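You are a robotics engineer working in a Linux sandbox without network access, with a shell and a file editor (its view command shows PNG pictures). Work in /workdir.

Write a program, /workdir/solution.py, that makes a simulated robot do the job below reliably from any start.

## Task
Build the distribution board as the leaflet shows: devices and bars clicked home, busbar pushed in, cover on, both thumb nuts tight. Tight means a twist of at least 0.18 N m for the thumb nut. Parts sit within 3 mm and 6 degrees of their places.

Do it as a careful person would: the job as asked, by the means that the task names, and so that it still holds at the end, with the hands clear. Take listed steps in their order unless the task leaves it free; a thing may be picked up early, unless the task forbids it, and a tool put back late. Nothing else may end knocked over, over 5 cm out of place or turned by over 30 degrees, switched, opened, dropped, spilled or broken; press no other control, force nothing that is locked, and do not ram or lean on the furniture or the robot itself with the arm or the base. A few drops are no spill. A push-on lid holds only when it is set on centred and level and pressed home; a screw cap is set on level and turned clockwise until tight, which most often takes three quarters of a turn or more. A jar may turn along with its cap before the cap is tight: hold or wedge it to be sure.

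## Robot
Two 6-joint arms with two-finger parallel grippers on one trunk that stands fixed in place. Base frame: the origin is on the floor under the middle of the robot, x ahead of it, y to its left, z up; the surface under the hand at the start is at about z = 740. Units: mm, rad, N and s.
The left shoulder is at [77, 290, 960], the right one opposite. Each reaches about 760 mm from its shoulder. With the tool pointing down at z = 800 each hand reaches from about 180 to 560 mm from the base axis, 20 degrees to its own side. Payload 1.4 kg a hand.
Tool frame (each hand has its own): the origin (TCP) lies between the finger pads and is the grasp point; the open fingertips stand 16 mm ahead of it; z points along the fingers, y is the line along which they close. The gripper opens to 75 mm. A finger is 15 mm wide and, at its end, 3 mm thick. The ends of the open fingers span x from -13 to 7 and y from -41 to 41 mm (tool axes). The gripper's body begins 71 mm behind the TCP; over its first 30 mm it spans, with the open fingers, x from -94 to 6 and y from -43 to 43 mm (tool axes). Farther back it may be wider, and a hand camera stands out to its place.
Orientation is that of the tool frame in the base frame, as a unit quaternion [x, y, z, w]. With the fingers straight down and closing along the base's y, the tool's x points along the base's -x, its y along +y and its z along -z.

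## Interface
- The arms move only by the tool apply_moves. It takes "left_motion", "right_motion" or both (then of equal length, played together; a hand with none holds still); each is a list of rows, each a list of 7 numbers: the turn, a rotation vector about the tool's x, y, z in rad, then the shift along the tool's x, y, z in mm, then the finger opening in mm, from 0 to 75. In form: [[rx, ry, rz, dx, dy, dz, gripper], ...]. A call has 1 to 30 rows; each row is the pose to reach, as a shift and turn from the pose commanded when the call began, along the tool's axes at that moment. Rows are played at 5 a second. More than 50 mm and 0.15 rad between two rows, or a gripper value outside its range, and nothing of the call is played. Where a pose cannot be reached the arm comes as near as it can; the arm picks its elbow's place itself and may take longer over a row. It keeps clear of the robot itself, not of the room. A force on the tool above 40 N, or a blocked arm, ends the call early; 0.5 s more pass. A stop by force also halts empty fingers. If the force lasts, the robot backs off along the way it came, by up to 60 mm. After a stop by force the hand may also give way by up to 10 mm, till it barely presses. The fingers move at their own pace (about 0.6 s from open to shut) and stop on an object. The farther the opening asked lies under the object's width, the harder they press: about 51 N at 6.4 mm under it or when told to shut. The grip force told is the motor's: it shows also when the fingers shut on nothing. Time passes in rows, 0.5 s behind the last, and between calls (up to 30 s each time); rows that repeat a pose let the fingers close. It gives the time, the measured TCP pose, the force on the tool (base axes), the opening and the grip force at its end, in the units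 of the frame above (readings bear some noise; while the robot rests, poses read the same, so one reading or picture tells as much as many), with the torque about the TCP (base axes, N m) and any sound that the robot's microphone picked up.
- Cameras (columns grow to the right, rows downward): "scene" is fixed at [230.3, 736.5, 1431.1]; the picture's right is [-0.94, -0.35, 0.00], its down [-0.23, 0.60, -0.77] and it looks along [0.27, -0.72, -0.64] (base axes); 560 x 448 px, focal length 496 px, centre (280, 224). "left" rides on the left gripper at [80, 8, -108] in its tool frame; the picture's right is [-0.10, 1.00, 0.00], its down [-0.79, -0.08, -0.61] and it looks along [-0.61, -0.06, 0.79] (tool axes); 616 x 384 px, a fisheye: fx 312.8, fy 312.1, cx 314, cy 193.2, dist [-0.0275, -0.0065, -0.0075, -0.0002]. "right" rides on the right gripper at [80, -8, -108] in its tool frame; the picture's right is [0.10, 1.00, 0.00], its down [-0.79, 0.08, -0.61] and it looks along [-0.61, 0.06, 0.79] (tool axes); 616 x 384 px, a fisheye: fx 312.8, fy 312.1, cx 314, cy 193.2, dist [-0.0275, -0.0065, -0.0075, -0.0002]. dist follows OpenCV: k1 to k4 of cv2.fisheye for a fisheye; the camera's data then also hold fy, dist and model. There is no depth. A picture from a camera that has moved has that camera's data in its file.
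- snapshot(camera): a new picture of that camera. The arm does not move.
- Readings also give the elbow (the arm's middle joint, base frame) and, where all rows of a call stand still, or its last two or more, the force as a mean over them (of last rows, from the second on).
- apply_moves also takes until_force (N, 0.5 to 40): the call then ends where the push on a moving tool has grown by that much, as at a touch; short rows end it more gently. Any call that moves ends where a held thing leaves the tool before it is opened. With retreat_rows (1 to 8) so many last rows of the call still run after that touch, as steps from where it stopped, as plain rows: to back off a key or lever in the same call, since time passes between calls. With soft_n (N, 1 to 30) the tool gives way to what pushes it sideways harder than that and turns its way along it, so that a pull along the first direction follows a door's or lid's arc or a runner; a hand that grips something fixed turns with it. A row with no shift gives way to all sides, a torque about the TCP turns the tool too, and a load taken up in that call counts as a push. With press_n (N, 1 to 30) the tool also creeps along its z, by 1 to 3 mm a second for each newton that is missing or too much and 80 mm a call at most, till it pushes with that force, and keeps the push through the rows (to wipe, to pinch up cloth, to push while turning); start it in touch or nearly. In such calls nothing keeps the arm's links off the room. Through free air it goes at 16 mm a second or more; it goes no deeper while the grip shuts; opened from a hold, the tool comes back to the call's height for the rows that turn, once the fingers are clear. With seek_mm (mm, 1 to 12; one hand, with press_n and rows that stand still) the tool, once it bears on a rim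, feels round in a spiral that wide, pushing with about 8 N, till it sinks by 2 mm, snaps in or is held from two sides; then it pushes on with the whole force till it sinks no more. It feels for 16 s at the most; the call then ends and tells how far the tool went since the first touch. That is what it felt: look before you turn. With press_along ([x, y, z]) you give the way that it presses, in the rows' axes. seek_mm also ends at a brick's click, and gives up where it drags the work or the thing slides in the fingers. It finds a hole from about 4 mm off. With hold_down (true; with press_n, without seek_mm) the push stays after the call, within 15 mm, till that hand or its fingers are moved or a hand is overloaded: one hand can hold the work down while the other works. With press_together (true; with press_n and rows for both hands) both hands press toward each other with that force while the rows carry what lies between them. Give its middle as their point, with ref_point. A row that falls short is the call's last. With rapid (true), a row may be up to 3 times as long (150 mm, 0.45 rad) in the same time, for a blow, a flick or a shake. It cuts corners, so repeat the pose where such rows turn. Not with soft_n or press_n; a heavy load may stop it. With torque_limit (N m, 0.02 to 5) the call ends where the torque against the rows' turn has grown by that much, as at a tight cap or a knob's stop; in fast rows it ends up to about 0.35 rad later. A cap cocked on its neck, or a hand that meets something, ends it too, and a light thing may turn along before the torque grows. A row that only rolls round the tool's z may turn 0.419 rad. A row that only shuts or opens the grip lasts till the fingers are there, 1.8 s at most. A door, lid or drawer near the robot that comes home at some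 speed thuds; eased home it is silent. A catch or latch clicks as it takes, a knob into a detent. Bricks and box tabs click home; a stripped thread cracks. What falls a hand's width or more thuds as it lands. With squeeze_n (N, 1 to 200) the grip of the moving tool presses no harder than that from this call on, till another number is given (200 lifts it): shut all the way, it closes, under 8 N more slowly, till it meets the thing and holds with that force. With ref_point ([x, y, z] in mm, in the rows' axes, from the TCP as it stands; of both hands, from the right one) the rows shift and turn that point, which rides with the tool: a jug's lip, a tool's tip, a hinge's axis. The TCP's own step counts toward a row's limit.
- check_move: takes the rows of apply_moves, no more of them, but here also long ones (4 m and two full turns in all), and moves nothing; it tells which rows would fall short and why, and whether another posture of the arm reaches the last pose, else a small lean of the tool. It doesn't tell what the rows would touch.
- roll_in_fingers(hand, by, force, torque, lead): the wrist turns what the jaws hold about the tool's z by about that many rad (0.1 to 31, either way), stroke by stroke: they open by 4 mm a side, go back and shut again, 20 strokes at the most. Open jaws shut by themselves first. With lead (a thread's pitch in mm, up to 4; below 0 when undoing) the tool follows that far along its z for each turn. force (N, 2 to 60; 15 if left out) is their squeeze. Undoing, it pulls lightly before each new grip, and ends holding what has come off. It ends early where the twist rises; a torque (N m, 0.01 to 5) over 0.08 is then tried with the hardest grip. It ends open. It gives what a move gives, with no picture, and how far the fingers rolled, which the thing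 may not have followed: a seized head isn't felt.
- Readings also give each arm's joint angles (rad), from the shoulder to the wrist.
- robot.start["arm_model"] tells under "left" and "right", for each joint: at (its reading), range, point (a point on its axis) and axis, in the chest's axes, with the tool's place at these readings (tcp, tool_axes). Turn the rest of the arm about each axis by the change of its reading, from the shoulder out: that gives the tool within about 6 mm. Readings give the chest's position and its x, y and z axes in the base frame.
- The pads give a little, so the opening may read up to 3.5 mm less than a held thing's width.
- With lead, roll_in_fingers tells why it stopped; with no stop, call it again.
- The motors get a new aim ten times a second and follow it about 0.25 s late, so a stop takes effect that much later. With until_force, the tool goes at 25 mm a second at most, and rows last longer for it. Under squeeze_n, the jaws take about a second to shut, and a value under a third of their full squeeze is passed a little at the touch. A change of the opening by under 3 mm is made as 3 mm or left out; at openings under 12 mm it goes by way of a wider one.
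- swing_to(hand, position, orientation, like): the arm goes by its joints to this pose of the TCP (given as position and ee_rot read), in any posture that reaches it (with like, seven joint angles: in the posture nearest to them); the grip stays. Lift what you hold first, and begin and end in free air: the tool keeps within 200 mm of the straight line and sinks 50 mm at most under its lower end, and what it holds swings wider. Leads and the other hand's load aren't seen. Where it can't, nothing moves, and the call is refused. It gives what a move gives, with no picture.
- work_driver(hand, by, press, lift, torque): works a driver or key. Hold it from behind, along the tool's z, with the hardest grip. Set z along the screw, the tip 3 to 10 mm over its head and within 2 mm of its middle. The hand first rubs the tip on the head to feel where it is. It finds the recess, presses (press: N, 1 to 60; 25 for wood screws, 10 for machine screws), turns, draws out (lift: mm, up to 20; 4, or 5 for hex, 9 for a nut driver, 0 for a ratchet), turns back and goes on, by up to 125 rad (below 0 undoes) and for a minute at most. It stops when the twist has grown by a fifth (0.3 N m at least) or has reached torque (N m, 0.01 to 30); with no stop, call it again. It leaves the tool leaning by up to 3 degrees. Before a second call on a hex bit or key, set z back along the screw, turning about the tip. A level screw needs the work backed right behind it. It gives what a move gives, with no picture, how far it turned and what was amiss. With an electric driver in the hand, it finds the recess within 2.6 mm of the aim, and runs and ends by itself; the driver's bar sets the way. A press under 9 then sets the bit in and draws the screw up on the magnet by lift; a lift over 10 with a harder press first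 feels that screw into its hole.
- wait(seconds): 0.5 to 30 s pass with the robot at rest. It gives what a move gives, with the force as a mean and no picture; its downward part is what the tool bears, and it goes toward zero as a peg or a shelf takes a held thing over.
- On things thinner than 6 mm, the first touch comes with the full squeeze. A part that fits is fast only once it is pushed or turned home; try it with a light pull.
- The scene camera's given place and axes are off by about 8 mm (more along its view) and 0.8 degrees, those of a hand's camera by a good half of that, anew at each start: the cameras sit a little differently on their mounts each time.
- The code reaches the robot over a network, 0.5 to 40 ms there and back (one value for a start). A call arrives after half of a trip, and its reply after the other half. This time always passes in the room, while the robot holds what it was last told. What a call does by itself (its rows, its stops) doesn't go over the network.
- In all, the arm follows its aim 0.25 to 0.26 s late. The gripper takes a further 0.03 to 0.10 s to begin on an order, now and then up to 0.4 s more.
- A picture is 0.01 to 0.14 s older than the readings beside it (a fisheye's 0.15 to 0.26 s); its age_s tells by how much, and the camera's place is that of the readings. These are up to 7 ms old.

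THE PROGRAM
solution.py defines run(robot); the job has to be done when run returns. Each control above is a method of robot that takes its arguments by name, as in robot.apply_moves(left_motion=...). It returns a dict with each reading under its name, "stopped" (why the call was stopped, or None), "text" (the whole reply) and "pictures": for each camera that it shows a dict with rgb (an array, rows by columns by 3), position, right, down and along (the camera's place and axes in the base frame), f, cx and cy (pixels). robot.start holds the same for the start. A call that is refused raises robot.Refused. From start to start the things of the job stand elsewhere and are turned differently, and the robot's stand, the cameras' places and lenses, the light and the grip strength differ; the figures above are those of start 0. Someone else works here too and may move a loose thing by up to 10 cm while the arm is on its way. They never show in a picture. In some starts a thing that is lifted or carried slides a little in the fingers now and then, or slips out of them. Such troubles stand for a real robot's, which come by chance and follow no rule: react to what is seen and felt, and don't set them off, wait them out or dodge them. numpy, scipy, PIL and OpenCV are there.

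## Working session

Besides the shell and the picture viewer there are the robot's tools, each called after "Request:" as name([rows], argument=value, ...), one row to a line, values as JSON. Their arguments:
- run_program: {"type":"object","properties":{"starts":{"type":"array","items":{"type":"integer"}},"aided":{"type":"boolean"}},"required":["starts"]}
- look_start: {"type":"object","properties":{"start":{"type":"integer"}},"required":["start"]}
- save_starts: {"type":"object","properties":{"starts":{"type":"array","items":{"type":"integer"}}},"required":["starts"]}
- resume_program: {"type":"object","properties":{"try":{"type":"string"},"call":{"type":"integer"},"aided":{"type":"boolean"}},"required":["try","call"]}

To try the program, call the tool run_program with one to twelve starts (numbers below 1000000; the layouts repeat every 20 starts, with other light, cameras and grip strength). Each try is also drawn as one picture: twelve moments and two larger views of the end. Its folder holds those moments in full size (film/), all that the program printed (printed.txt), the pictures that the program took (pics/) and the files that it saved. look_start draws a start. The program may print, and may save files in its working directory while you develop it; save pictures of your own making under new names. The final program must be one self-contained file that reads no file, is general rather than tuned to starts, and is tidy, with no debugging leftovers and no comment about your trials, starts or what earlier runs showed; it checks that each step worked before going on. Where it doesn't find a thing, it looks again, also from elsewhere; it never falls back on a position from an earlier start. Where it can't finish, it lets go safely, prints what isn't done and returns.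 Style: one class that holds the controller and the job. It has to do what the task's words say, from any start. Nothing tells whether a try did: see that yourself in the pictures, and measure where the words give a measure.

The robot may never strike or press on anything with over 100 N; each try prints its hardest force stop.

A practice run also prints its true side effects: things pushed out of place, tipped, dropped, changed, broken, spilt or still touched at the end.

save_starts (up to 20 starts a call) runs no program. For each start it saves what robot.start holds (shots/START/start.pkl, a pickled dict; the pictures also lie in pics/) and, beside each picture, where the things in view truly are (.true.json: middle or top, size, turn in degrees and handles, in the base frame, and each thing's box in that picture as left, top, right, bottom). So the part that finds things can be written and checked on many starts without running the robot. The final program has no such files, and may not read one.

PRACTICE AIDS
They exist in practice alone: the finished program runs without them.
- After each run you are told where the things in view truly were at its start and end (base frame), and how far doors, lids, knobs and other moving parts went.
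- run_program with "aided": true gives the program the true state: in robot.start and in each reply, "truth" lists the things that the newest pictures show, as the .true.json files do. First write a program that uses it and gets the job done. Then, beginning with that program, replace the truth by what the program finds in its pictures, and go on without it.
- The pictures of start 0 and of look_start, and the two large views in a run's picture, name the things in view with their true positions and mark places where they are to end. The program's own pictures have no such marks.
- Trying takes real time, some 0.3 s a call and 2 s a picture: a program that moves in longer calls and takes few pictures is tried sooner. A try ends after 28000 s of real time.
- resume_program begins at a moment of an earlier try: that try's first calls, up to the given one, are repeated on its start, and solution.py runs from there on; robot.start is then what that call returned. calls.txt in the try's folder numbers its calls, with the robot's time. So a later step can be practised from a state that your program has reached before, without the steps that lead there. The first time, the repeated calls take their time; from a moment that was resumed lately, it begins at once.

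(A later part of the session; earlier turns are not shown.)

```bash
cd /workdir && wc -l src/*.py dev/*.py
```

```text
   181 src/a_geom.py
   133 src/b_models.py
   245 src/c_vision.py
   215 src/d_arm.py
   301 src/m_job.py
   135 src/o_plan.py
   252 src/p_handle.py
    53 src/r_job.py
    33 dev/base0.py
    89 dev/base1.py
    21 dev/boards.py
    15 dev/build.py
    32 dev/cam.py
    26 dev/e1.py
    25 dev/e2.py
    33 dev/e3.py
    61 dev/e4.py
    18 dev/e5.py
    37 dev/e6.py
     8 dev/e7.py
     6 dev/e8.py
     9 dev/e9.py
    12 dev/fb2.py
    40 dev/fb3.py
    22 dev/fb4.py
    54 dev/fingfit.py
    57 dev/fingfit2.py
    23 dev/fitboard.py
    40 dev/hooks.py
    54 dev/kfit.py
     6 dev/kfit2.py
    41 dev/kfit3.py
    27 dev/kin.py
    13 dev/leaf.py
    27 dev/lensfit.py
   135 dev/lib.py
    11 dev/mont.py
    48 dev/parts0.py
    36 dev/parts1.py
    41 dev/plantest.py
     4 dev/t1.py
    12 dev/t2.py
    10 dev/truthpose.py
    18 dev/why.py
  2659 total
```

```bash
cd /workdir && cat src/a_geom.py src/b_models.py
```

```text
import functools
import itertools
from types import SimpleNamespace as Record

import cv2
import numpy as np
from scipy import ndimage
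from scipy.spatial.transform import Rotation

# ---------------------------------------------------------------- poses (4 x 4, mm)

X, Y, Z = np.eye(3)


def turn(axis, degrees):
    """Pose that turns about an axis through the origin."""
    return twist(np.r_[0, 0, 0, np.radians(degrees) * np.asarray(axis, float)])


def shift(x=0.0, y=0.0, z=0.0):
    pose = np.eye(4)
    pose[:3, 3] = x, y, z
    return pose


def twist(step):
    """Pose from a shift followed by a rotation vector."""
    pose = shift(*step[:3])
    pose[:3, :3] = cv2.Rodrigues(np.array(step[3:], float))[0]
    return pose


def untwist(pose):
    return np.concatenate([pose[..., :3, 3], Rotation.from_matrix(pose[..., :3, :3]).as_rotvec()], -1)


def frame(axes, origin):
    pose = shift(*origin)
    pose[:3, :3] = Rotation.from_matrix(axes).as_matrix()
    return pose


def inverse(pose):
    return np.linalg.inv(pose)


def carry(pose, points):
    return np.asarray(points, float) @ pose[:3, :3].T + pose[:3, 3]


def apart(one, other):
    """Distance in mm and angle in degrees between two poses."""
    cosine = (np.trace(one[:3, :3].T @ other[:3, :3]) - 1) / 2
    return np.linalg.norm(one[:3, 3] - other[:3, 3]), np.degrees(np.arccos(np.clip(cosine, -1, 1)))


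def dot(one, other):
    return (one * other).sum(-1)


def unit(vectors):
    return vectors / (np.linalg.norm(vectors, axis=-1, keepdims=True) + 1e-12)


# ---------------------------------------------------------------- fisheye lens


def lens_of(picture):
    return Record(focal=np.array([picture["f"], picture["fy"]]), centre=np.array([picture["cx"], picture["cy"]]),
                  dist=np.array(picture["dist"]), size=picture["rgb"].shape[1::-1])


def bend(lens, angle):
    square = angle * angle
    k = lens.dist
    return 1 + square * (k[0] + square * (k[1] + square * (k[2] + square * k[3])))


def project(lens, points):
    """Pixels of points that are given in the camera's frame."""
    radius = np.hypot(points[..., 0], points[..., 1]) + 1e-9
    angle = np.minimum(np.arctan2(radius, points[..., 2]), 1.35)
    return points[..., :2] * (angle * bend(lens, angle) / radius)[..., None] * lens.focal + lens.centre - 0.5


def rays(lens, pixels):
    """Directions in the camera's frame of pixels."""
    flat = (np.asarray(pixels, float) + 0.5 - lens.centre) / lens.focal
    radius = np.linalg.norm(flat, axis=-1) + 1e-9
    angle = radius
    for _ in range(6):
        angle = np.minimum(radius / bend(lens, angle), 1.35)
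    return np.concatenate([flat * (np.sin(angle) / radius)[..., None], np.cos(angle)[..., None]], -1)


# ---------------------------------------------------------------- shapes made of painted boxes


def box(paint, x, y, z, pose=None):
    """A box from its ranges; a single number stands for a range around zero."""
    ranges = np.array([r if np.iterable(r) else (-r, r) for r in (x, y, z)], float)
    middle = (np.eye(4) if pose is None else pose) @ shift(*ranges.mean(1))
    return [(paint, middle, np.abs(ranges[:, 1] - ranges[:, 0]) / 2)]


def prism(paint, sides, radius, z, pose=None):
    """A regular prism along z with the given corner radius, as crossed boxes."""
    pose = np.eye(4) if pose is None else pose
    half = np.pi / sides
    return [piece for k in range(sides // 2) for piece in
            box(paint, radius * np.cos(half), radius * np.sin(half), z, pose @ turn(Z, 360 * k / sides))]


def shape(pieces, spacing=2.0):
    """Collects boxes and samples the creases and paint borders of their union."""
    form = Record(paint=np.array([PAINTS.index(p[0]) for p in pieces]), half=np.array([p[2] for p in pieces]),
                  centre=np.array([p[1][:3, 3] for p in pieces]), axes=np.array([p[1][:3, :3] for p in pieces]))
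    samples = []
    for index, (_, pose, half) in enumerate(pieces):
        for along, one, other in itertools.product(range(3), (-1, 1), (-1, 1)):
            if half[along] < 0.6:
                continue
            count = max(1, int(2 * half[along] / spacing))
            a, b = (along + 1) % 3, (along + 2) % 3
            corner = pose[:3, 3] + one * half[a] * pose[:3, a] + other * half[b] * pose[:3, b]
            for step in ((np.arange(count) + 0.5) / count * 2 - 1) * half[along]:
                samples.append([corner + step * pose[:3, along], pose[:3, along], one * pose[:3, a],
                                other * pose[:3, b], [index, a * 2 + (one > 0), b * 2 + (other > 0)]])
    samples = np.array(samples)
    point, _, a, b = samples[:, :4].transpose(1, 0, 2)
    inner, side_a, side_b, outer = (paint_at(form, point + 0.02 * (i * a + j * b))
                                    for i, j in ((-1, -1), (1, -1), (-1, 1), (1, 1)))
    flat = (outer < 0) & (((side_a == inner) & (side_b < 0)) | ((side_b == inner) & (side_a < 0)))
    buried = (side_a >= 0) & (side_b >= 0) & (outer >= 0)
    samples = samples[~flat & ~buried]
    _, first = np.unique(np.round(samples[:, 0] / 0.7), axis=0, return_index=True)
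    form.points, form.tangents, form.source = samples[first, 0], samples[first, 1], samples[first, 4].astype(int)
    corners = np.array(list(itertools.product((-1, 1), repeat=3)))
    form.corners = (np.einsum("bij,bkj->bki", form.axes, corners * form.half[:, None]) + form.centre[:, None])
    form.low, form.high = form.corners.min((0, 1)), form.corners.max((0, 1))
    form.solid = form.half.min(1) > 0.3
    return form


def joined(items):
    """One shape from several (shape, pose) pairs."""
    firsts = np.cumsum([0] + [len(form.half) for form, _ in items])
    parts = [dict(paint=form.paint, half=form.half, solid=form.solid, centre=carry(pose, form.centre),
                  axes=pose[:3, :3] @ form.axes, points=carry(pose, form.points), tangents=form.tangents @ pose[:3, :3].T,
                  source=form.source + (first, 0, 0)) for (form, pose), first in zip(items, firsts)]
    whole = Record(**{key: np.concatenate([part[key] for part in parts]) for key in parts[0]})
    whole.low, whole.high = whole.points.min(0), whole.points.max(0)
    return whole


def gaps(form, points):
    """Signed distances of points (rows) to each box (columns)."""
    local = np.abs(points @ form.axes.T - (form.centre[:, None] @ form.axes).T) - form.half.T[:, None]
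    return np.sqrt((np.maximum(local, 0) ** 2).sum(0)) + np.minimum(local.max(0), 0)


def paint_at(form, points):
    inside = gaps(form, points) < 0
    last = inside.shape[1] - 1 - inside[:, ::-1].argmax(1)
    return np.where(inside.any(1), form.paint[last], -1)


def cast(form, pose, directions):
    """Range, paint and normal where rays from the origin first meet a shape at a pose."""
    axes = (pose[:3, :3] @ form.axes).astype(np.float32)
    start = -np.einsum("bi,bij->jb", carry(pose, form.centre), axes).astype(np.float32)[:, None]
    slope = directions.astype(np.float32) @ axes.transpose(2, 1, 0)
    slope[np.abs(slope) < 1e-7] = 1e-7
    middle, reach = -start / slope, form.half.T.astype(np.float32)[:, None] / np.abs(slope)
    entry = middle - reach
    near = entry.max(0)
    near[(near > (middle + reach).min(0)) | (near < 0)] = np.inf
    rows, hit = np.arange(len(directions)), near.argmin(1)
    face = entry[:, rows, hit].argmax(0)
    normal = -np.sign(slope[face, rows, hit])[:, None] * axes[hit, :, face]
    return near[rows, hit], form.paint[hit], normal
# ---------------------------------------------------------------- the board and its parts
# Board frame: x along the rail to the right, y away from the robot, z up from the plate. Parts have the same axes.

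COLOURS = {
    "table": (185, 135, 90), "plate": (170, 173, 172), "steel": (190, 190, 190), "slate": (75, 75, 76),
    "grey": (135, 135, 136), "black": (48, 47, 46), "white": (225, 220, 208), "red": (190, 42, 38),
    "blue": (48, 85, 175), "green": (45, 135, 60), "yellow": (215, 175, 40), "orange": (235, 120, 35),
    "brown": (120, 68, 42), "brass": (195, 150, 60), "copper": (190, 105, 55),
}
PAINTS = list(COLOURS)
TABLE_TOP = 740.0
PLATE = 8.0


def rim(paint, x, y, z, wall):
    """Four walls around an opening, from their outer ranges."""
    return (box(paint, x, (y[0], y[0] + wall), z) + box(paint, x, (y[1] - wall, y[1]), z)
            + box(paint, (x[0], x[0] + wall), y, z) + box(paint, (x[1] - wall, x[1]), y, z))


def board_pieces():
    pieces = box("plate", 150, 85, (-PLATE, 0)) + box("steel", (-104.5, 118), 17.3, (0, 7))
    pieces += box("slate", (-114, -104.5), 25.5, (0, 35))
    for x in range(-90, 100, 25):
        pieces += box("slate", (x - 7, x + 7), 3, (6.9, 7.1))
    for x in (-29, 55):
        pieces += box("slate", (x - 6, x + 6), (-78, -40), (0, 20))
    for side in (-1, 1):
        pieces += rim("black", sorted((24 * side, 86.5 * side)), (53.8, 74.2), (0, 3.5), 2.8)
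        pieces += prism("steel", 6, 7.5, (0, 49), shift(133 * side) @ turn(Z, 30))
        pieces += box("steel", 2.4, 2.4, (49, 63), shift(133 * side))
    return pieces


BOARD = shape(board_pieces())
TABLE = shape(box("table", (100, 1000), 900, (TABLE_TOP - 50, TABLE_TOP)), spacing=500)
TRUNK = shape(box("grey", (-200, 172), 440, (0, 862)) + box("grey", (-4, 124), (236, 364), (0, 1030))
              + box("grey", (-4, 124), (-364, -236), (0, 1030)), spacing=500)


def rail_body(paint, half_width, half_length=38, height=46):
    """A housing with the notch that takes the rail."""
    return (box(paint, half_width, half_length, (5, height)) + box(paint, half_width, (-half_length, -18), (0, 5))
            + box(paint, half_width, (18, half_length), (0, 5)))


def device_pieces(half_width, nose, lever):
    half_lever = half_width - 3.4
    return (rail_body("white", half_width) + CLIP + box(nose, half_width - 0.3, 22.3, (46, 68))
            + box("black", half_lever - 0.6, (-15, 1), (67.9, 68.2)) + box(lever, half_lever, (-15.6, -9.3), (68, 75))
            + box("white", half_width - 1.2, (10.5, 19.8), (67.9, 68.2)))


def hold(axis, width, x=(0,), y=(0,), z=(0,)):
    """A way to take a part: the line along which the fingers close, the width there, and places for the pads."""
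    return axis, width, list(itertools.product(x, y, z))


def entry(depth, button=None, way=-Z, aside=(0, 0, 0), lead=8):
    """How a part goes into its seat: the way, how far before the seat it engages, the side that is free,
    and how much earlier it has to be in line. A part that has to click has a spot that a fingertip may press."""
    return Record(depth=depth, button=button, way=way, aside=np.array(aside, float), lead=depth + lead)


def rail_entry(button):
    return entry(5, button, aside=(1, 0.25, 0), lead=18)


def kind(name, pieces, fitting, holds, stances, twins=1):
    """A sort of part. Stances are the ways it can rest on the table, and twins is its symmetry about z."""
    form = shape(pieces)
    return Record(name=name, grips=None, pieces=pieces, form=form, entry=fitting, holds=holds, middle=(form.low + form.high) / 2,
                  stances=[shift(z=-carry(stance, form.corners)[..., 2].min()) @ stance for stance in stances],
                  twins=[turn(Z, 360 * k / twins) for k in range(twins)])


def housing_holds(half_width):
    return [hold(X, 2 * half_width, y=(-24, 0, 24), z=(34,)), hold(Z, 46, np.array([-4, 0, 4]) * (half_width // 8), (-33, 33), (23,))]


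def device(name, half_width, nose, lever, extra=()):
    holds = [hold(Y, 44.6, x=np.arange(-6.0, 6.1, 3) * (half_width // 8), z=(59.5, 62)), hold(X, 2 * half_width, z=(56,))]
    return kind(name, device_pieces(half_width, nose, lever) + list(extra), rail_entry((-3 * (half_width > 9), 10, 68)),
                holds + housing_holds(half_width), ON_RAIL)


def breaker(colour):
    return device(colour + " breaker", 8.8, colour, "grey" if colour == "black" else "black")


def terminal_bar(name, colour):
    return kind(name, box(colour, 28, 7, (0, 15.5)) + box("brass", 25, 3.4, (15.5, 21.5)), entry(3.5, (0, 0, 22.5)),
                [hold(X, 56, y=(-5, -2.5, 0, 2.5, 5), z=(8, 12, 16)), hold(Z, 21.5, (-12, 0, 12), (-5, -3, 3, 5), (10.7,)),
                 hold(Y, 14, z=(11, 15))], [UPRIGHT, turn(X, 90)], twins=2)


UPRIGHT = np.eye(4)
ON_RAIL = [UPRIGHT, turn(Y, -90), turn(Y, 90)]
CLIP = box("yellow", 5, (-39.6, -38), (0, 3))

MAIN_SWITCH = device("main switch", 17.7, "red", "red")
LEAKAGE_BREAKER = device("earth leakage breaker", 17.7, "white", "blue", box("orange", (5, 14), (3, 9), (68, 70.3)))
YELLOW, BLUE, GREEN, BLACK = (breaker(colour) for colour in ("yellow", "blue", "green", "black"))
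NEUTRAL_BAR, EARTH_BAR = terminal_bar("neutral bar", "blue"), terminal_bar("earth bar", "green")
SOCKET = kind("arrester socket", rail_body("white", 8.8) + CLIP
              + [piece for side in (-1, 1) for piece in box("grey", 8.8, sorted((17.8 * side, 22 * side)), (46, 62))
                 + box("grey", sorted((7 * side, 8.8 * side)), 17.8, (46, 54.5))],
              rail_entry((0, 0, 46)), [hold(Y, 44, x=(-6, -3, 0, 3, 6), z=(57, 59))] + housing_holds(8.8), ON_RAIL)
END_STOP = kind("end stop", rail_body("brown", 4.9, 26, 34), rail_entry((0.5, 0, 34)),
                [hold(Y, 52, x=(-8, -5, -2, 0, 2, 5, 8), z=(17, 25)), hold(Z, 29, (5, 7), z=(19.5,)), hold(X, 9.8, z=(22,))],
                ON_RAIL[:2], twins=2)
CARTRIDGE = kind("arrester cartridge", box("orange", 6.3, 17, (0, 32)) + box("green", 3.5, 7, (31.9, 32.2)), entry(16, (0, 0, 32)),
                 [hold(Y, 34, x=(-6, -3, 0, 3, 6), z=(16, 26, 29)), hold(Z, 32, x=(-5, -3, 3, 5), z=(16,)), hold(X, 12.6, z=(20, 24))],
                 ON_RAIL[:2], twins=2)
BUSBAR = kind("busbar", box("grey", 63, 5, (0, 14)) + box("grey", 8, (-24, -5), (0, 14))
              + [piece for x in range(-54, 55, 18) for piece in box("copper", (x - 3, x + 3), (5, 16), (6, 8))],
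              entry(11, way=Y, aside=Z), [hold(X, 16, y=(-16, -19), z=(9, 11, 13)), hold(Y, 29, y=(-9.5,), z=(17,))], [UPRIGHT])
COVER = kind("cover", [piece for side in (-1, 1) for piece in box("white", 147, sorted((23.5 * side, 58 * side)), (0, 2.5))
                       + box("white", sorted((105 * side, 147 * side)), 23.5, (0, 2.5))
                       + box("slate", 23, sorted((42.5 * side, 53.5 * side)), (2.5, 22.5))
                       + box("yellow", sorted((28 * side, 143 * side)), (-55, -45), (2.4, 2.6))],
             entry(31), [hold(Y, 11, y=(-48, 48), z=(14,)), hold(X, 46, y=(-48, 48), z=(14,))], [UPRIGHT])
NUT = kind("thumb nut", prism("black", 12, 13.1, (1.5, 12.5)) + prism("black", 6, 6, (0, 1.5)), entry(11.5),
           [hold(turn(Z, angle)[:3, 1], 25.3, z=(9.5, 11.5)) for angle in range(0, 180, 30)], [UPRIGHT], twins=12)

# The leaflet's steps: each part with its seat on the board.
RAIL_LEVEL = 2.0
LEAFLET = [(NEUTRAL_BAR, shift(-55.2, 64)), (EARTH_BAR, shift(55.2, 64)),
           (MAIN_SWITCH, shift(-86.5, 0, RAIL_LEVEL)), (LEAKAGE_BREAKER, shift(-50.5, 0, RAIL_LEVEL)),
           *((sort, shift(-23.5 + 18 * k, 0, RAIL_LEVEL)) for k, sort in enumerate((YELLOW, BLUE, GREEN, BLUE, BLACK, GREEN))),
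           (SOCKET, shift(84.5, 0, RAIL_LEVEL)), (END_STOP, shift(98.5, 0, RAIL_LEVEL)),
           (CARTRIDGE, shift(84.5, 0, RAIL_LEVEL + 46)), (BUSBAR, shift(12.5, -43, 20)), (COVER, shift(z=49)),
           (NUT, shift(-133, 0, 51.5)), (NUT, shift(133, 0, 51.5))]
```

```bash
cd /workdir && cat src/m_job.py
```

```text
# ---------------------------------------------------------------- the controller

DOWN = turn(Y, 180)
SKEWS = (0, -12, 12, -24, 24)  # degrees by which closing fingers may turn a part that is hard to reach
STRETCH = 138.0  # how far the aim may lie from the tool before the arm counts as blocked
REGRIP = 6.0  # the cost of setting a part down and taking it anew


def aimed_cameras(target, direction, distance, spins):
    """Camera poses, at several spins, that look along a direction and show a target clear of the shut fingers."""
    ahead = unit(np.asarray(direction, float))
    across = unit(np.cross(ahead, Y if abs(ahead[1]) < 0.9 else X))
    sight = frame(np.c_[across, np.cross(ahead, across), ahead], target - distance * ahead)
    return np.array([sight @ turn(Z, spin) @ turn(X, -19) for spin in spins])


def skewed(tools, degrees):
    """Tool poses turned about the upright through their pads."""
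    turned = turn(Z, degrees) @ tools
    turned[..., :3, 3] += ((tools - turned) @ np.r_[PAD, 1])[..., :3]
    return turned


def grounded(sort, pose):
    """The nearest pose in which a part rests on the table."""
    stance = max(sort.stances, key=lambda candidate: candidate[2, :3] @ pose[2, :3])
    spin = pose[:3, :3] @ stance[:3, :3].T
    rested = turn(Z, np.degrees(np.arctan2(spin[1, 0] - spin[0, 1], spin[0, 0] + spin[1, 1]))) @ stance
    return shift(*(carry(pose, sort.middle) - carry(rested, sort.middle))[:2], TABLE_TOP) @ rested


def middle_of(part):
    return carry(part.pose, part.sort.middle)


class BoardBuilder:
    """Drives the two arms and builds the distribution board."""

    def __init__(self, robot):
        self.robot = robot
        self.reading = robot.start
        self.arms = [self.new_arm("right", -1), self.new_arm("left", 1)]
        self.board = shift(500, -50, TABLE_TOP + PLATE) @ turn(Z, -90)
        self.leaflet = (shape(box("white", (0, 150), 260, (0, 330)), spacing=500), shift(670, -70, TABLE_TOP) @ turn(Y, 25))
        self.loose = []
        self.mounted = []
        self.missing = []
        self.mishaps = []
        self.clicks = 0

    def new_arm(self, name, side):
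        start = self.robot.start
        picture = start["pictures"][name]
        arm = Record(name=name, side=side, errors=np.zeros(len(ERROR_SPREAD)), sightings=[], held=None, grip=np.eye(4),
                     chain=chain_of(start["arm_model"][name], np.array(start["chest position"])), trim=np.zeros(6),
                     opening=start[name + "_width"], lens=lens_of(picture), doubt=1.0, parked=False)
        arm.aim = self.read_pose(arm)
        axes = np.transpose([picture[key] for key in ("right", "down", "along")])
        arm.mount = inverse(arm.aim) @ frame(axes, picture["position"])
        arm.balls = hand_balls(arm.mount[:3, 3])
        return arm

    # ---- readings

    def note(self, reply):
        self.reading = {**self.reading, **reply}
        self.clicks += any(line.startswith("heard") and ("snap" in line or "click" in line) for line in reply["text"].splitlines())

    def read(self, arm, what):
        return np.array(self.reading[f"{arm.name}_{what}"], float)

    def read_pose(self, arm):
        return frame(Rotation.from_quat(self.read(arm, "ee_rot")).as_matrix(), self.read(arm, "position"))

    def angles(self, arm):
        return angles_of(arm.chain, self.read_pose(arm))

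    def tool(self, arm):
        return true_pose(arm.chain, arm.errors, self.angles(arm))

    def pose(self, arm):
        """The pose of the held part, or else of the tool."""
        return self.tool(arm) @ inverse(arm.grip)

    def posture(self, arm, pose):
        """The motor angles that give the held part, or else the tool, a pose."""
        return motor_angles(arm.chain, arm.errors, pose @ arm.grip)

    # ---- moving

    def play(self, arm, path, openings=None, **options):
        """Plays rows of motor angles; tells whether they all ran."""
        poses = tool_pose(arm.chain, np.array(path))
        openings = np.broadcast_to(arm.opening if openings is None else openings, len(poses))
        for first in range(0, len(poses), 24):
            batch = slice(first, first + 24)
            steps = untwist(inverse(arm.aim) @ poses[batch])
            rows = np.c_[steps[:, 3:], steps[:, :3], openings[batch]].tolist()
            self.note(self.robot.apply_moves(**{arm.name + "_motion": rows}, **options))
            arm.aim, arm.opening = poses[batch][-1], rows[-1][-1]
            self.log_move(arm, rows, options)  # dev
            if self.reading["stopped"] or "out of reach" in self.reading["text"]:
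                arm.aim, arm.doubt = self.read_pose(arm), 1.0
                return False
        return True

    def hold(self, arm, rows=1, opening=None):
        return self.play(arm, [angles_of(arm.chain, arm.aim)] * rows, opening)

    def rows_along(self, arm, postures, step):
        """Spaces rows along a list of postures so that the tool goes about a step per row."""
        poses = tool_pose(arm.chain, postures)
        moves = untwist(inverse(poses[:-1]) @ poses[1:])
        effort = np.maximum(np.linalg.norm(moves[:, :3], axis=1), 340 * np.linalg.norm(moves[:, 3:], axis=1)) / step
        total = np.r_[0, np.cumsum(effort + 1e-6)]
        marks = np.linspace(0, total[-1], int(total[-1]) + 2)[1:]
        return np.stack([np.interp(marks, total, column) for column in postures.T], 1)

    def aim_at(self, arm, angles, step=12.0, **options):
        return self.play(arm, self.rows_along(arm, np.linspace(angles_of(arm.chain, arm.aim), angles, 9), step), **options)

    def glide(self, arm, pose, step=12.0, **options):
        """Moves a short way, keeping the correction that the last settling found."""
        return self.aim_at(arm, self.posture(arm, pose) + arm.trim, step, **options)

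    def servo(self, arm, pose):
        """Glides to a pose, corrects the aim for the joints' friction, and returns how far off the pose was."""
        if not self.glide(arm, pose):
            return np.full(3, 99.0)
        arm.trim = np.clip(arm.trim + 0.7 * (self.posture(arm, pose) - self.angles(arm)), -0.04, 0.04)
        self.log("servo", self.pose(arm)[:3, 3] - pose[:3, 3], untwist(inverse(pose) @ self.pose(arm))[3:] * 57.3)  # dev
        return self.pose(arm)[:3, 3] - pose[:3, 3]

    def settle(self, arm, pose, tolerance, tries=6):
        """Moves a short way through free air, as closely as asked."""
        for _ in range(tries):
            miss = np.linalg.norm(self.servo(arm, pose) * (1, 1, 0.6))
            if not tolerance < miss < 50:
                break
        return miss < tolerance + 3

    def push(self, arm, pose, force, point=(0, 0, 0)):
        """Aims for a pose, and so far beyond it that a point of what is carried exerts a force there.
        Tells whether the whole force could be had."""
        angles = self.posture(arm, pose) + arm.trim
        beyond = aim_beyond(arm.chain, arm.errors, angles, carry(inverse(arm.grip), point), np.asarray(force, float))
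        stretch = apart(*tool_pose(arm.chain, np.array([angles, angles + beyond])))[0]
        beyond *= STRETCH / max(stretch, STRETCH)
        return self.aim_at(arm, np.clip(angles + beyond, *arm.chain.limits + [[0.02], [-0.02]]), 24.0) and stretch < STRETCH

    def furniture(self):
        return [(TABLE, np.eye(4)), (TRUNK, np.eye(4)), self.leaflet]

    def fixtures(self, mounted=None):
        return [(BOARD, self.board)] + [(part.sort.form, self.board @ part.seat) for part in mounted or self.mounted]

    def things(self, without=None, mounted=None):
        return self.fixtures(mounted) + [(part.sort.form, part.pose) for part in self.loose if part is not without]

    def obstacles(self, without=None, mounted=None):
        return solids_of(self.furniture() + self.things(without, mounted))

    def gap(self, arm, angles, solids, balls):
        """The clearance of the arm, with balls that ride on its tool, at some motor angles."""
        return min(clearance(solids, carry_balls(true_pose(arm.chain, arm.errors, angles), balls)),
                   clearance(solids, arm_balls(arm.chain, angles + arm.errors[:6])))

    def riding_balls(self, arm, openings):
        """Balls on the hand, with its fingers at some openings, and on what it holds."""
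        if not arm.held:
            return np.vstack([arm.balls] + [finger_balls(round(opening))[::3] for opening in openings])
        points = carry(inverse(arm.grip), arm.held.sort.form.points[::4])
        return np.vstack([arm.balls, finger_balls(arm.width)[::3], np.c_[points, 0 * points[:, 0]]])

    def route(self, arm, goal, opening):
        """Postures that rise, cross over what is in the way and descend, with their clearances, or None."""
        start, solids = angles_of(arm.chain, arm.aim), self.obstacles()
        balls = [self.riding_balls(arm, openings) for openings in (np.linspace(arm.opening, opening, 4), [arm.opening], [opening])]
        ends = np.array([self.gap(arm, start, solids, balls[1]), self.gap(arm, goal, solids, balls[2])])
        heights = tool_pose(arm.chain, np.array([start, goal]))[:, 2, 3]
        for margin, rise in itertools.product((18, 8) if ends[1] > 0 else (), (0, 20, 45, 75, 110, 150, 200, 260)):
            tops = [self.raised(arm, angles, heights.min() + rise - height) for angles, height in zip((start, goal), heights)]
            legs = [self.rows_along(arm, np.linspace(*leg, 21), 14) for leg in (tops, (start, tops[0]), (tops[1], goal))]
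            room = []
            for leg, riding, needed in zip(legs, balls, [margin, *np.minimum(ends - 2, margin)]):
                room.append(list(itertools.takewhile(lambda gap: gap > needed,
                                                     (self.gap(arm, angles, solids, riding) for angles in leg))))
                if len(room[-1]) < len(leg):
                    break
            else:
                return [legs[1], legs[0], legs[2]], np.concatenate([room[1], room[0], room[2]])
        self.log("NO ROUTE", ends)  # dev
        return None

    def travel(self, arm, goal, opening=None):
        """Moves to a posture, slowly where it is tight; the fingers move only where they are clear."""
        for other in self.arms:
            if other is not arm and not other.parked and arm.parked:
                self.park(other)
        opening = arm.opening if opening is None else opening
        route = self.route(arm, goal, opening)
        if route is None:
            return False
        (rising, crossing, sinking), room = route
        postures = np.vstack([angles_of(arm.chain, arm.aim), rising, crossing, sinking])
        steps = ndimage.minimum_filter1d(np.clip(2.4 * room - 10, 12, 42), 3)
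        path = self.rows_along(arm, postures, steps)
        risen, crossed = (np.abs(path - leg[-1]).sum(1).argmin() for leg in (rising, crossing))
        if opening != arm.opening:
            path = np.insert(path, [crossed] * max(0, 4 - crossed + risen), path[crossed], axis=0)
        arm.trim, arm.parked = np.zeros(6), False
        if not self.play(arm, path, np.where(np.arange(len(path)) > risen, opening, arm.opening)):
            if "robot's body" in self.reading["text"]:
                self.play(arm, [angles_of(arm.chain, shift(35) @ arm.aim)])
            return False
        self.trust_reading(arm)
        return True

    def trust_reading(self, arm):
        """A stop leaves the commanded pose unknown; it is learnt again from the mean of readings in free air."""
        arm.aim = arm.aim @ twist(arm.doubt * untwist(inverse(arm.aim) @ self.read_pose(arm)))
        arm.doubt /= 1 + arm.doubt

    def raised(self, arm, angles, rise):
        """A posture with the tool higher up, drawn in and turned as far as the joints demand."""
        if rise <= 0:
            return angles
        pose = shift(z=rise) @ tool_pose(arm.chain, angles)
        inward = unit((arm.chain.foot - pose[:3, 3]) * (1, 1, 0))
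        for drawn in range(0, 200, 5):
            higher = angles_of(arm.chain, shift(*drawn * inward) @ pose)
            if higher[2] > 0.35:
                break
        return np.clip(higher, arm.chain.limits[0] + 0.04, arm.chain.limits[1] - 0.04)

    def park(self, arm):
        rest = motor_angles(arm.chain, arm.errors, shift(250, 470 * arm.side, 980) @ DOWN)
        arm.parked = any(self.travel(arm, rest) for _ in range(3))

    # ---- looking

    def snap(self, arm):
        """Takes a picture with a hand's camera, once the arm has come to rest."""
        self.hold(arm)
        reply = self.robot.snapshot(camera=arm.name)
        self.note(reply)
        opening = float(self.read(arm, "width"))
        view = Record(arm=arm, lens=arm.lens, opening=opening, angles=self.angles(arm), camera=self.tool(arm) @ arm.mount,
                      smooth=cv2.GaussianBlur(reply["pictures"][arm.name]["rgb"].astype(np.float32), (0, 0), 0.6),
                      clear=gripper_mask(arm.lens, arm.mount, opening))
        self.log_view(view, reply)  # dev
        return view

    def look_at(self, arm, target, direction, distance):
        """Takes a picture of a point from a direction, or returns None where the arm cannot."""
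        tools = aimed_cameras(np.asarray(target, float), direction, distance, range(0, 360, 12)) @ inverse(arm.mount)
        postures = motor_angles(arm.chain, arm.errors, tools)
        postures = postures[slack(arm.chain, postures) > 0.08]
        solids, balls = self.obstacles(), np.vstack([arm.balls, finger_balls(0)[::3]])
        for angles in sorted(postures, key=lambda posture: np.abs(posture - self.angles(arm)).max()):
            if self.gap(arm, angles, solids, balls) > 20 and self.travel(arm, angles, 0):
                return self.snap(arm)
        return None

    def sight_board(self, view):
        """Finds the board in a view and refines the arms' calibration with it."""
        arm, best = view.arm, Record(score=0)
        guesses = [self.board] if arm.sightings else []
        for attempt in range(10):
            if attempt == len(guesses):
                guesses += [view.camera @ turn(axis, degrees) @ inverse(view.camera) @ pose
                            for pose in rough_board_poses(view)[:2]
                            for axis, degrees in ((X, 0), (X, 1), (Y, 1), (X, -1), (Y, -1))]
            best = max(best, fit_pose([view], BOARD, guesses[attempt], (14, 10, 7, 5, 3, 2, 2)), key=lambda fit: fit.score)
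            if best.score > 0.55:
                break
        self.log("board", arm.name, attempt, best.score, best.pose[:3, 3])  # dev
        if best.score < 0.5:
            return False
        spread = np.linalg.inv(best.firm) + np.linalg.inv(firmness(np.eye(4), 0.7, 0.1))
        arm.sightings.append((view.angles, inverse(view.camera) @ best.pose, np.linalg.cholesky(np.linalg.inv(spread)).T))
        self.board = calibrate(self.arms, self.board)
        return True

    def calibrate_arm(self, arm):
        """Finds the camera's place on the hand and the errors of the arm's readings."""
        outlines = []
        for opening in (75, 0):
            self.travel(arm, motor_angles(arm.chain, arm.errors, shift(300, 400 * arm.side, 950) @ DOWN), opening)
            self.hold(arm, 3)
            outlines.append(self.snap(arm))
            outlines[-1].clear = np.ones_like(outlines[-1].clear)
        nominal = arm.mount  # dev
        arm.mount, score = fit_mount(outlines, arm.mount)
        self.log("mount", arm.name, score, untwist(inverse(nominal) @ arm.mount) * [1, 1, 1, 57, 57, 57])  # dev
        for x, y, distance in ((0.5, -0.3, 350), (0.9, -0.8, 300), (0.9, 0.1, 300), (0.2, 0.4, 290), (0, -0.4, 280),
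                               (0.2, -1.0, 280)):
            view = self.look_at(arm, self.board[:3, 3], (x, y * arm.side, -1), distance)
            if view:
                self.sight_board(view)
```

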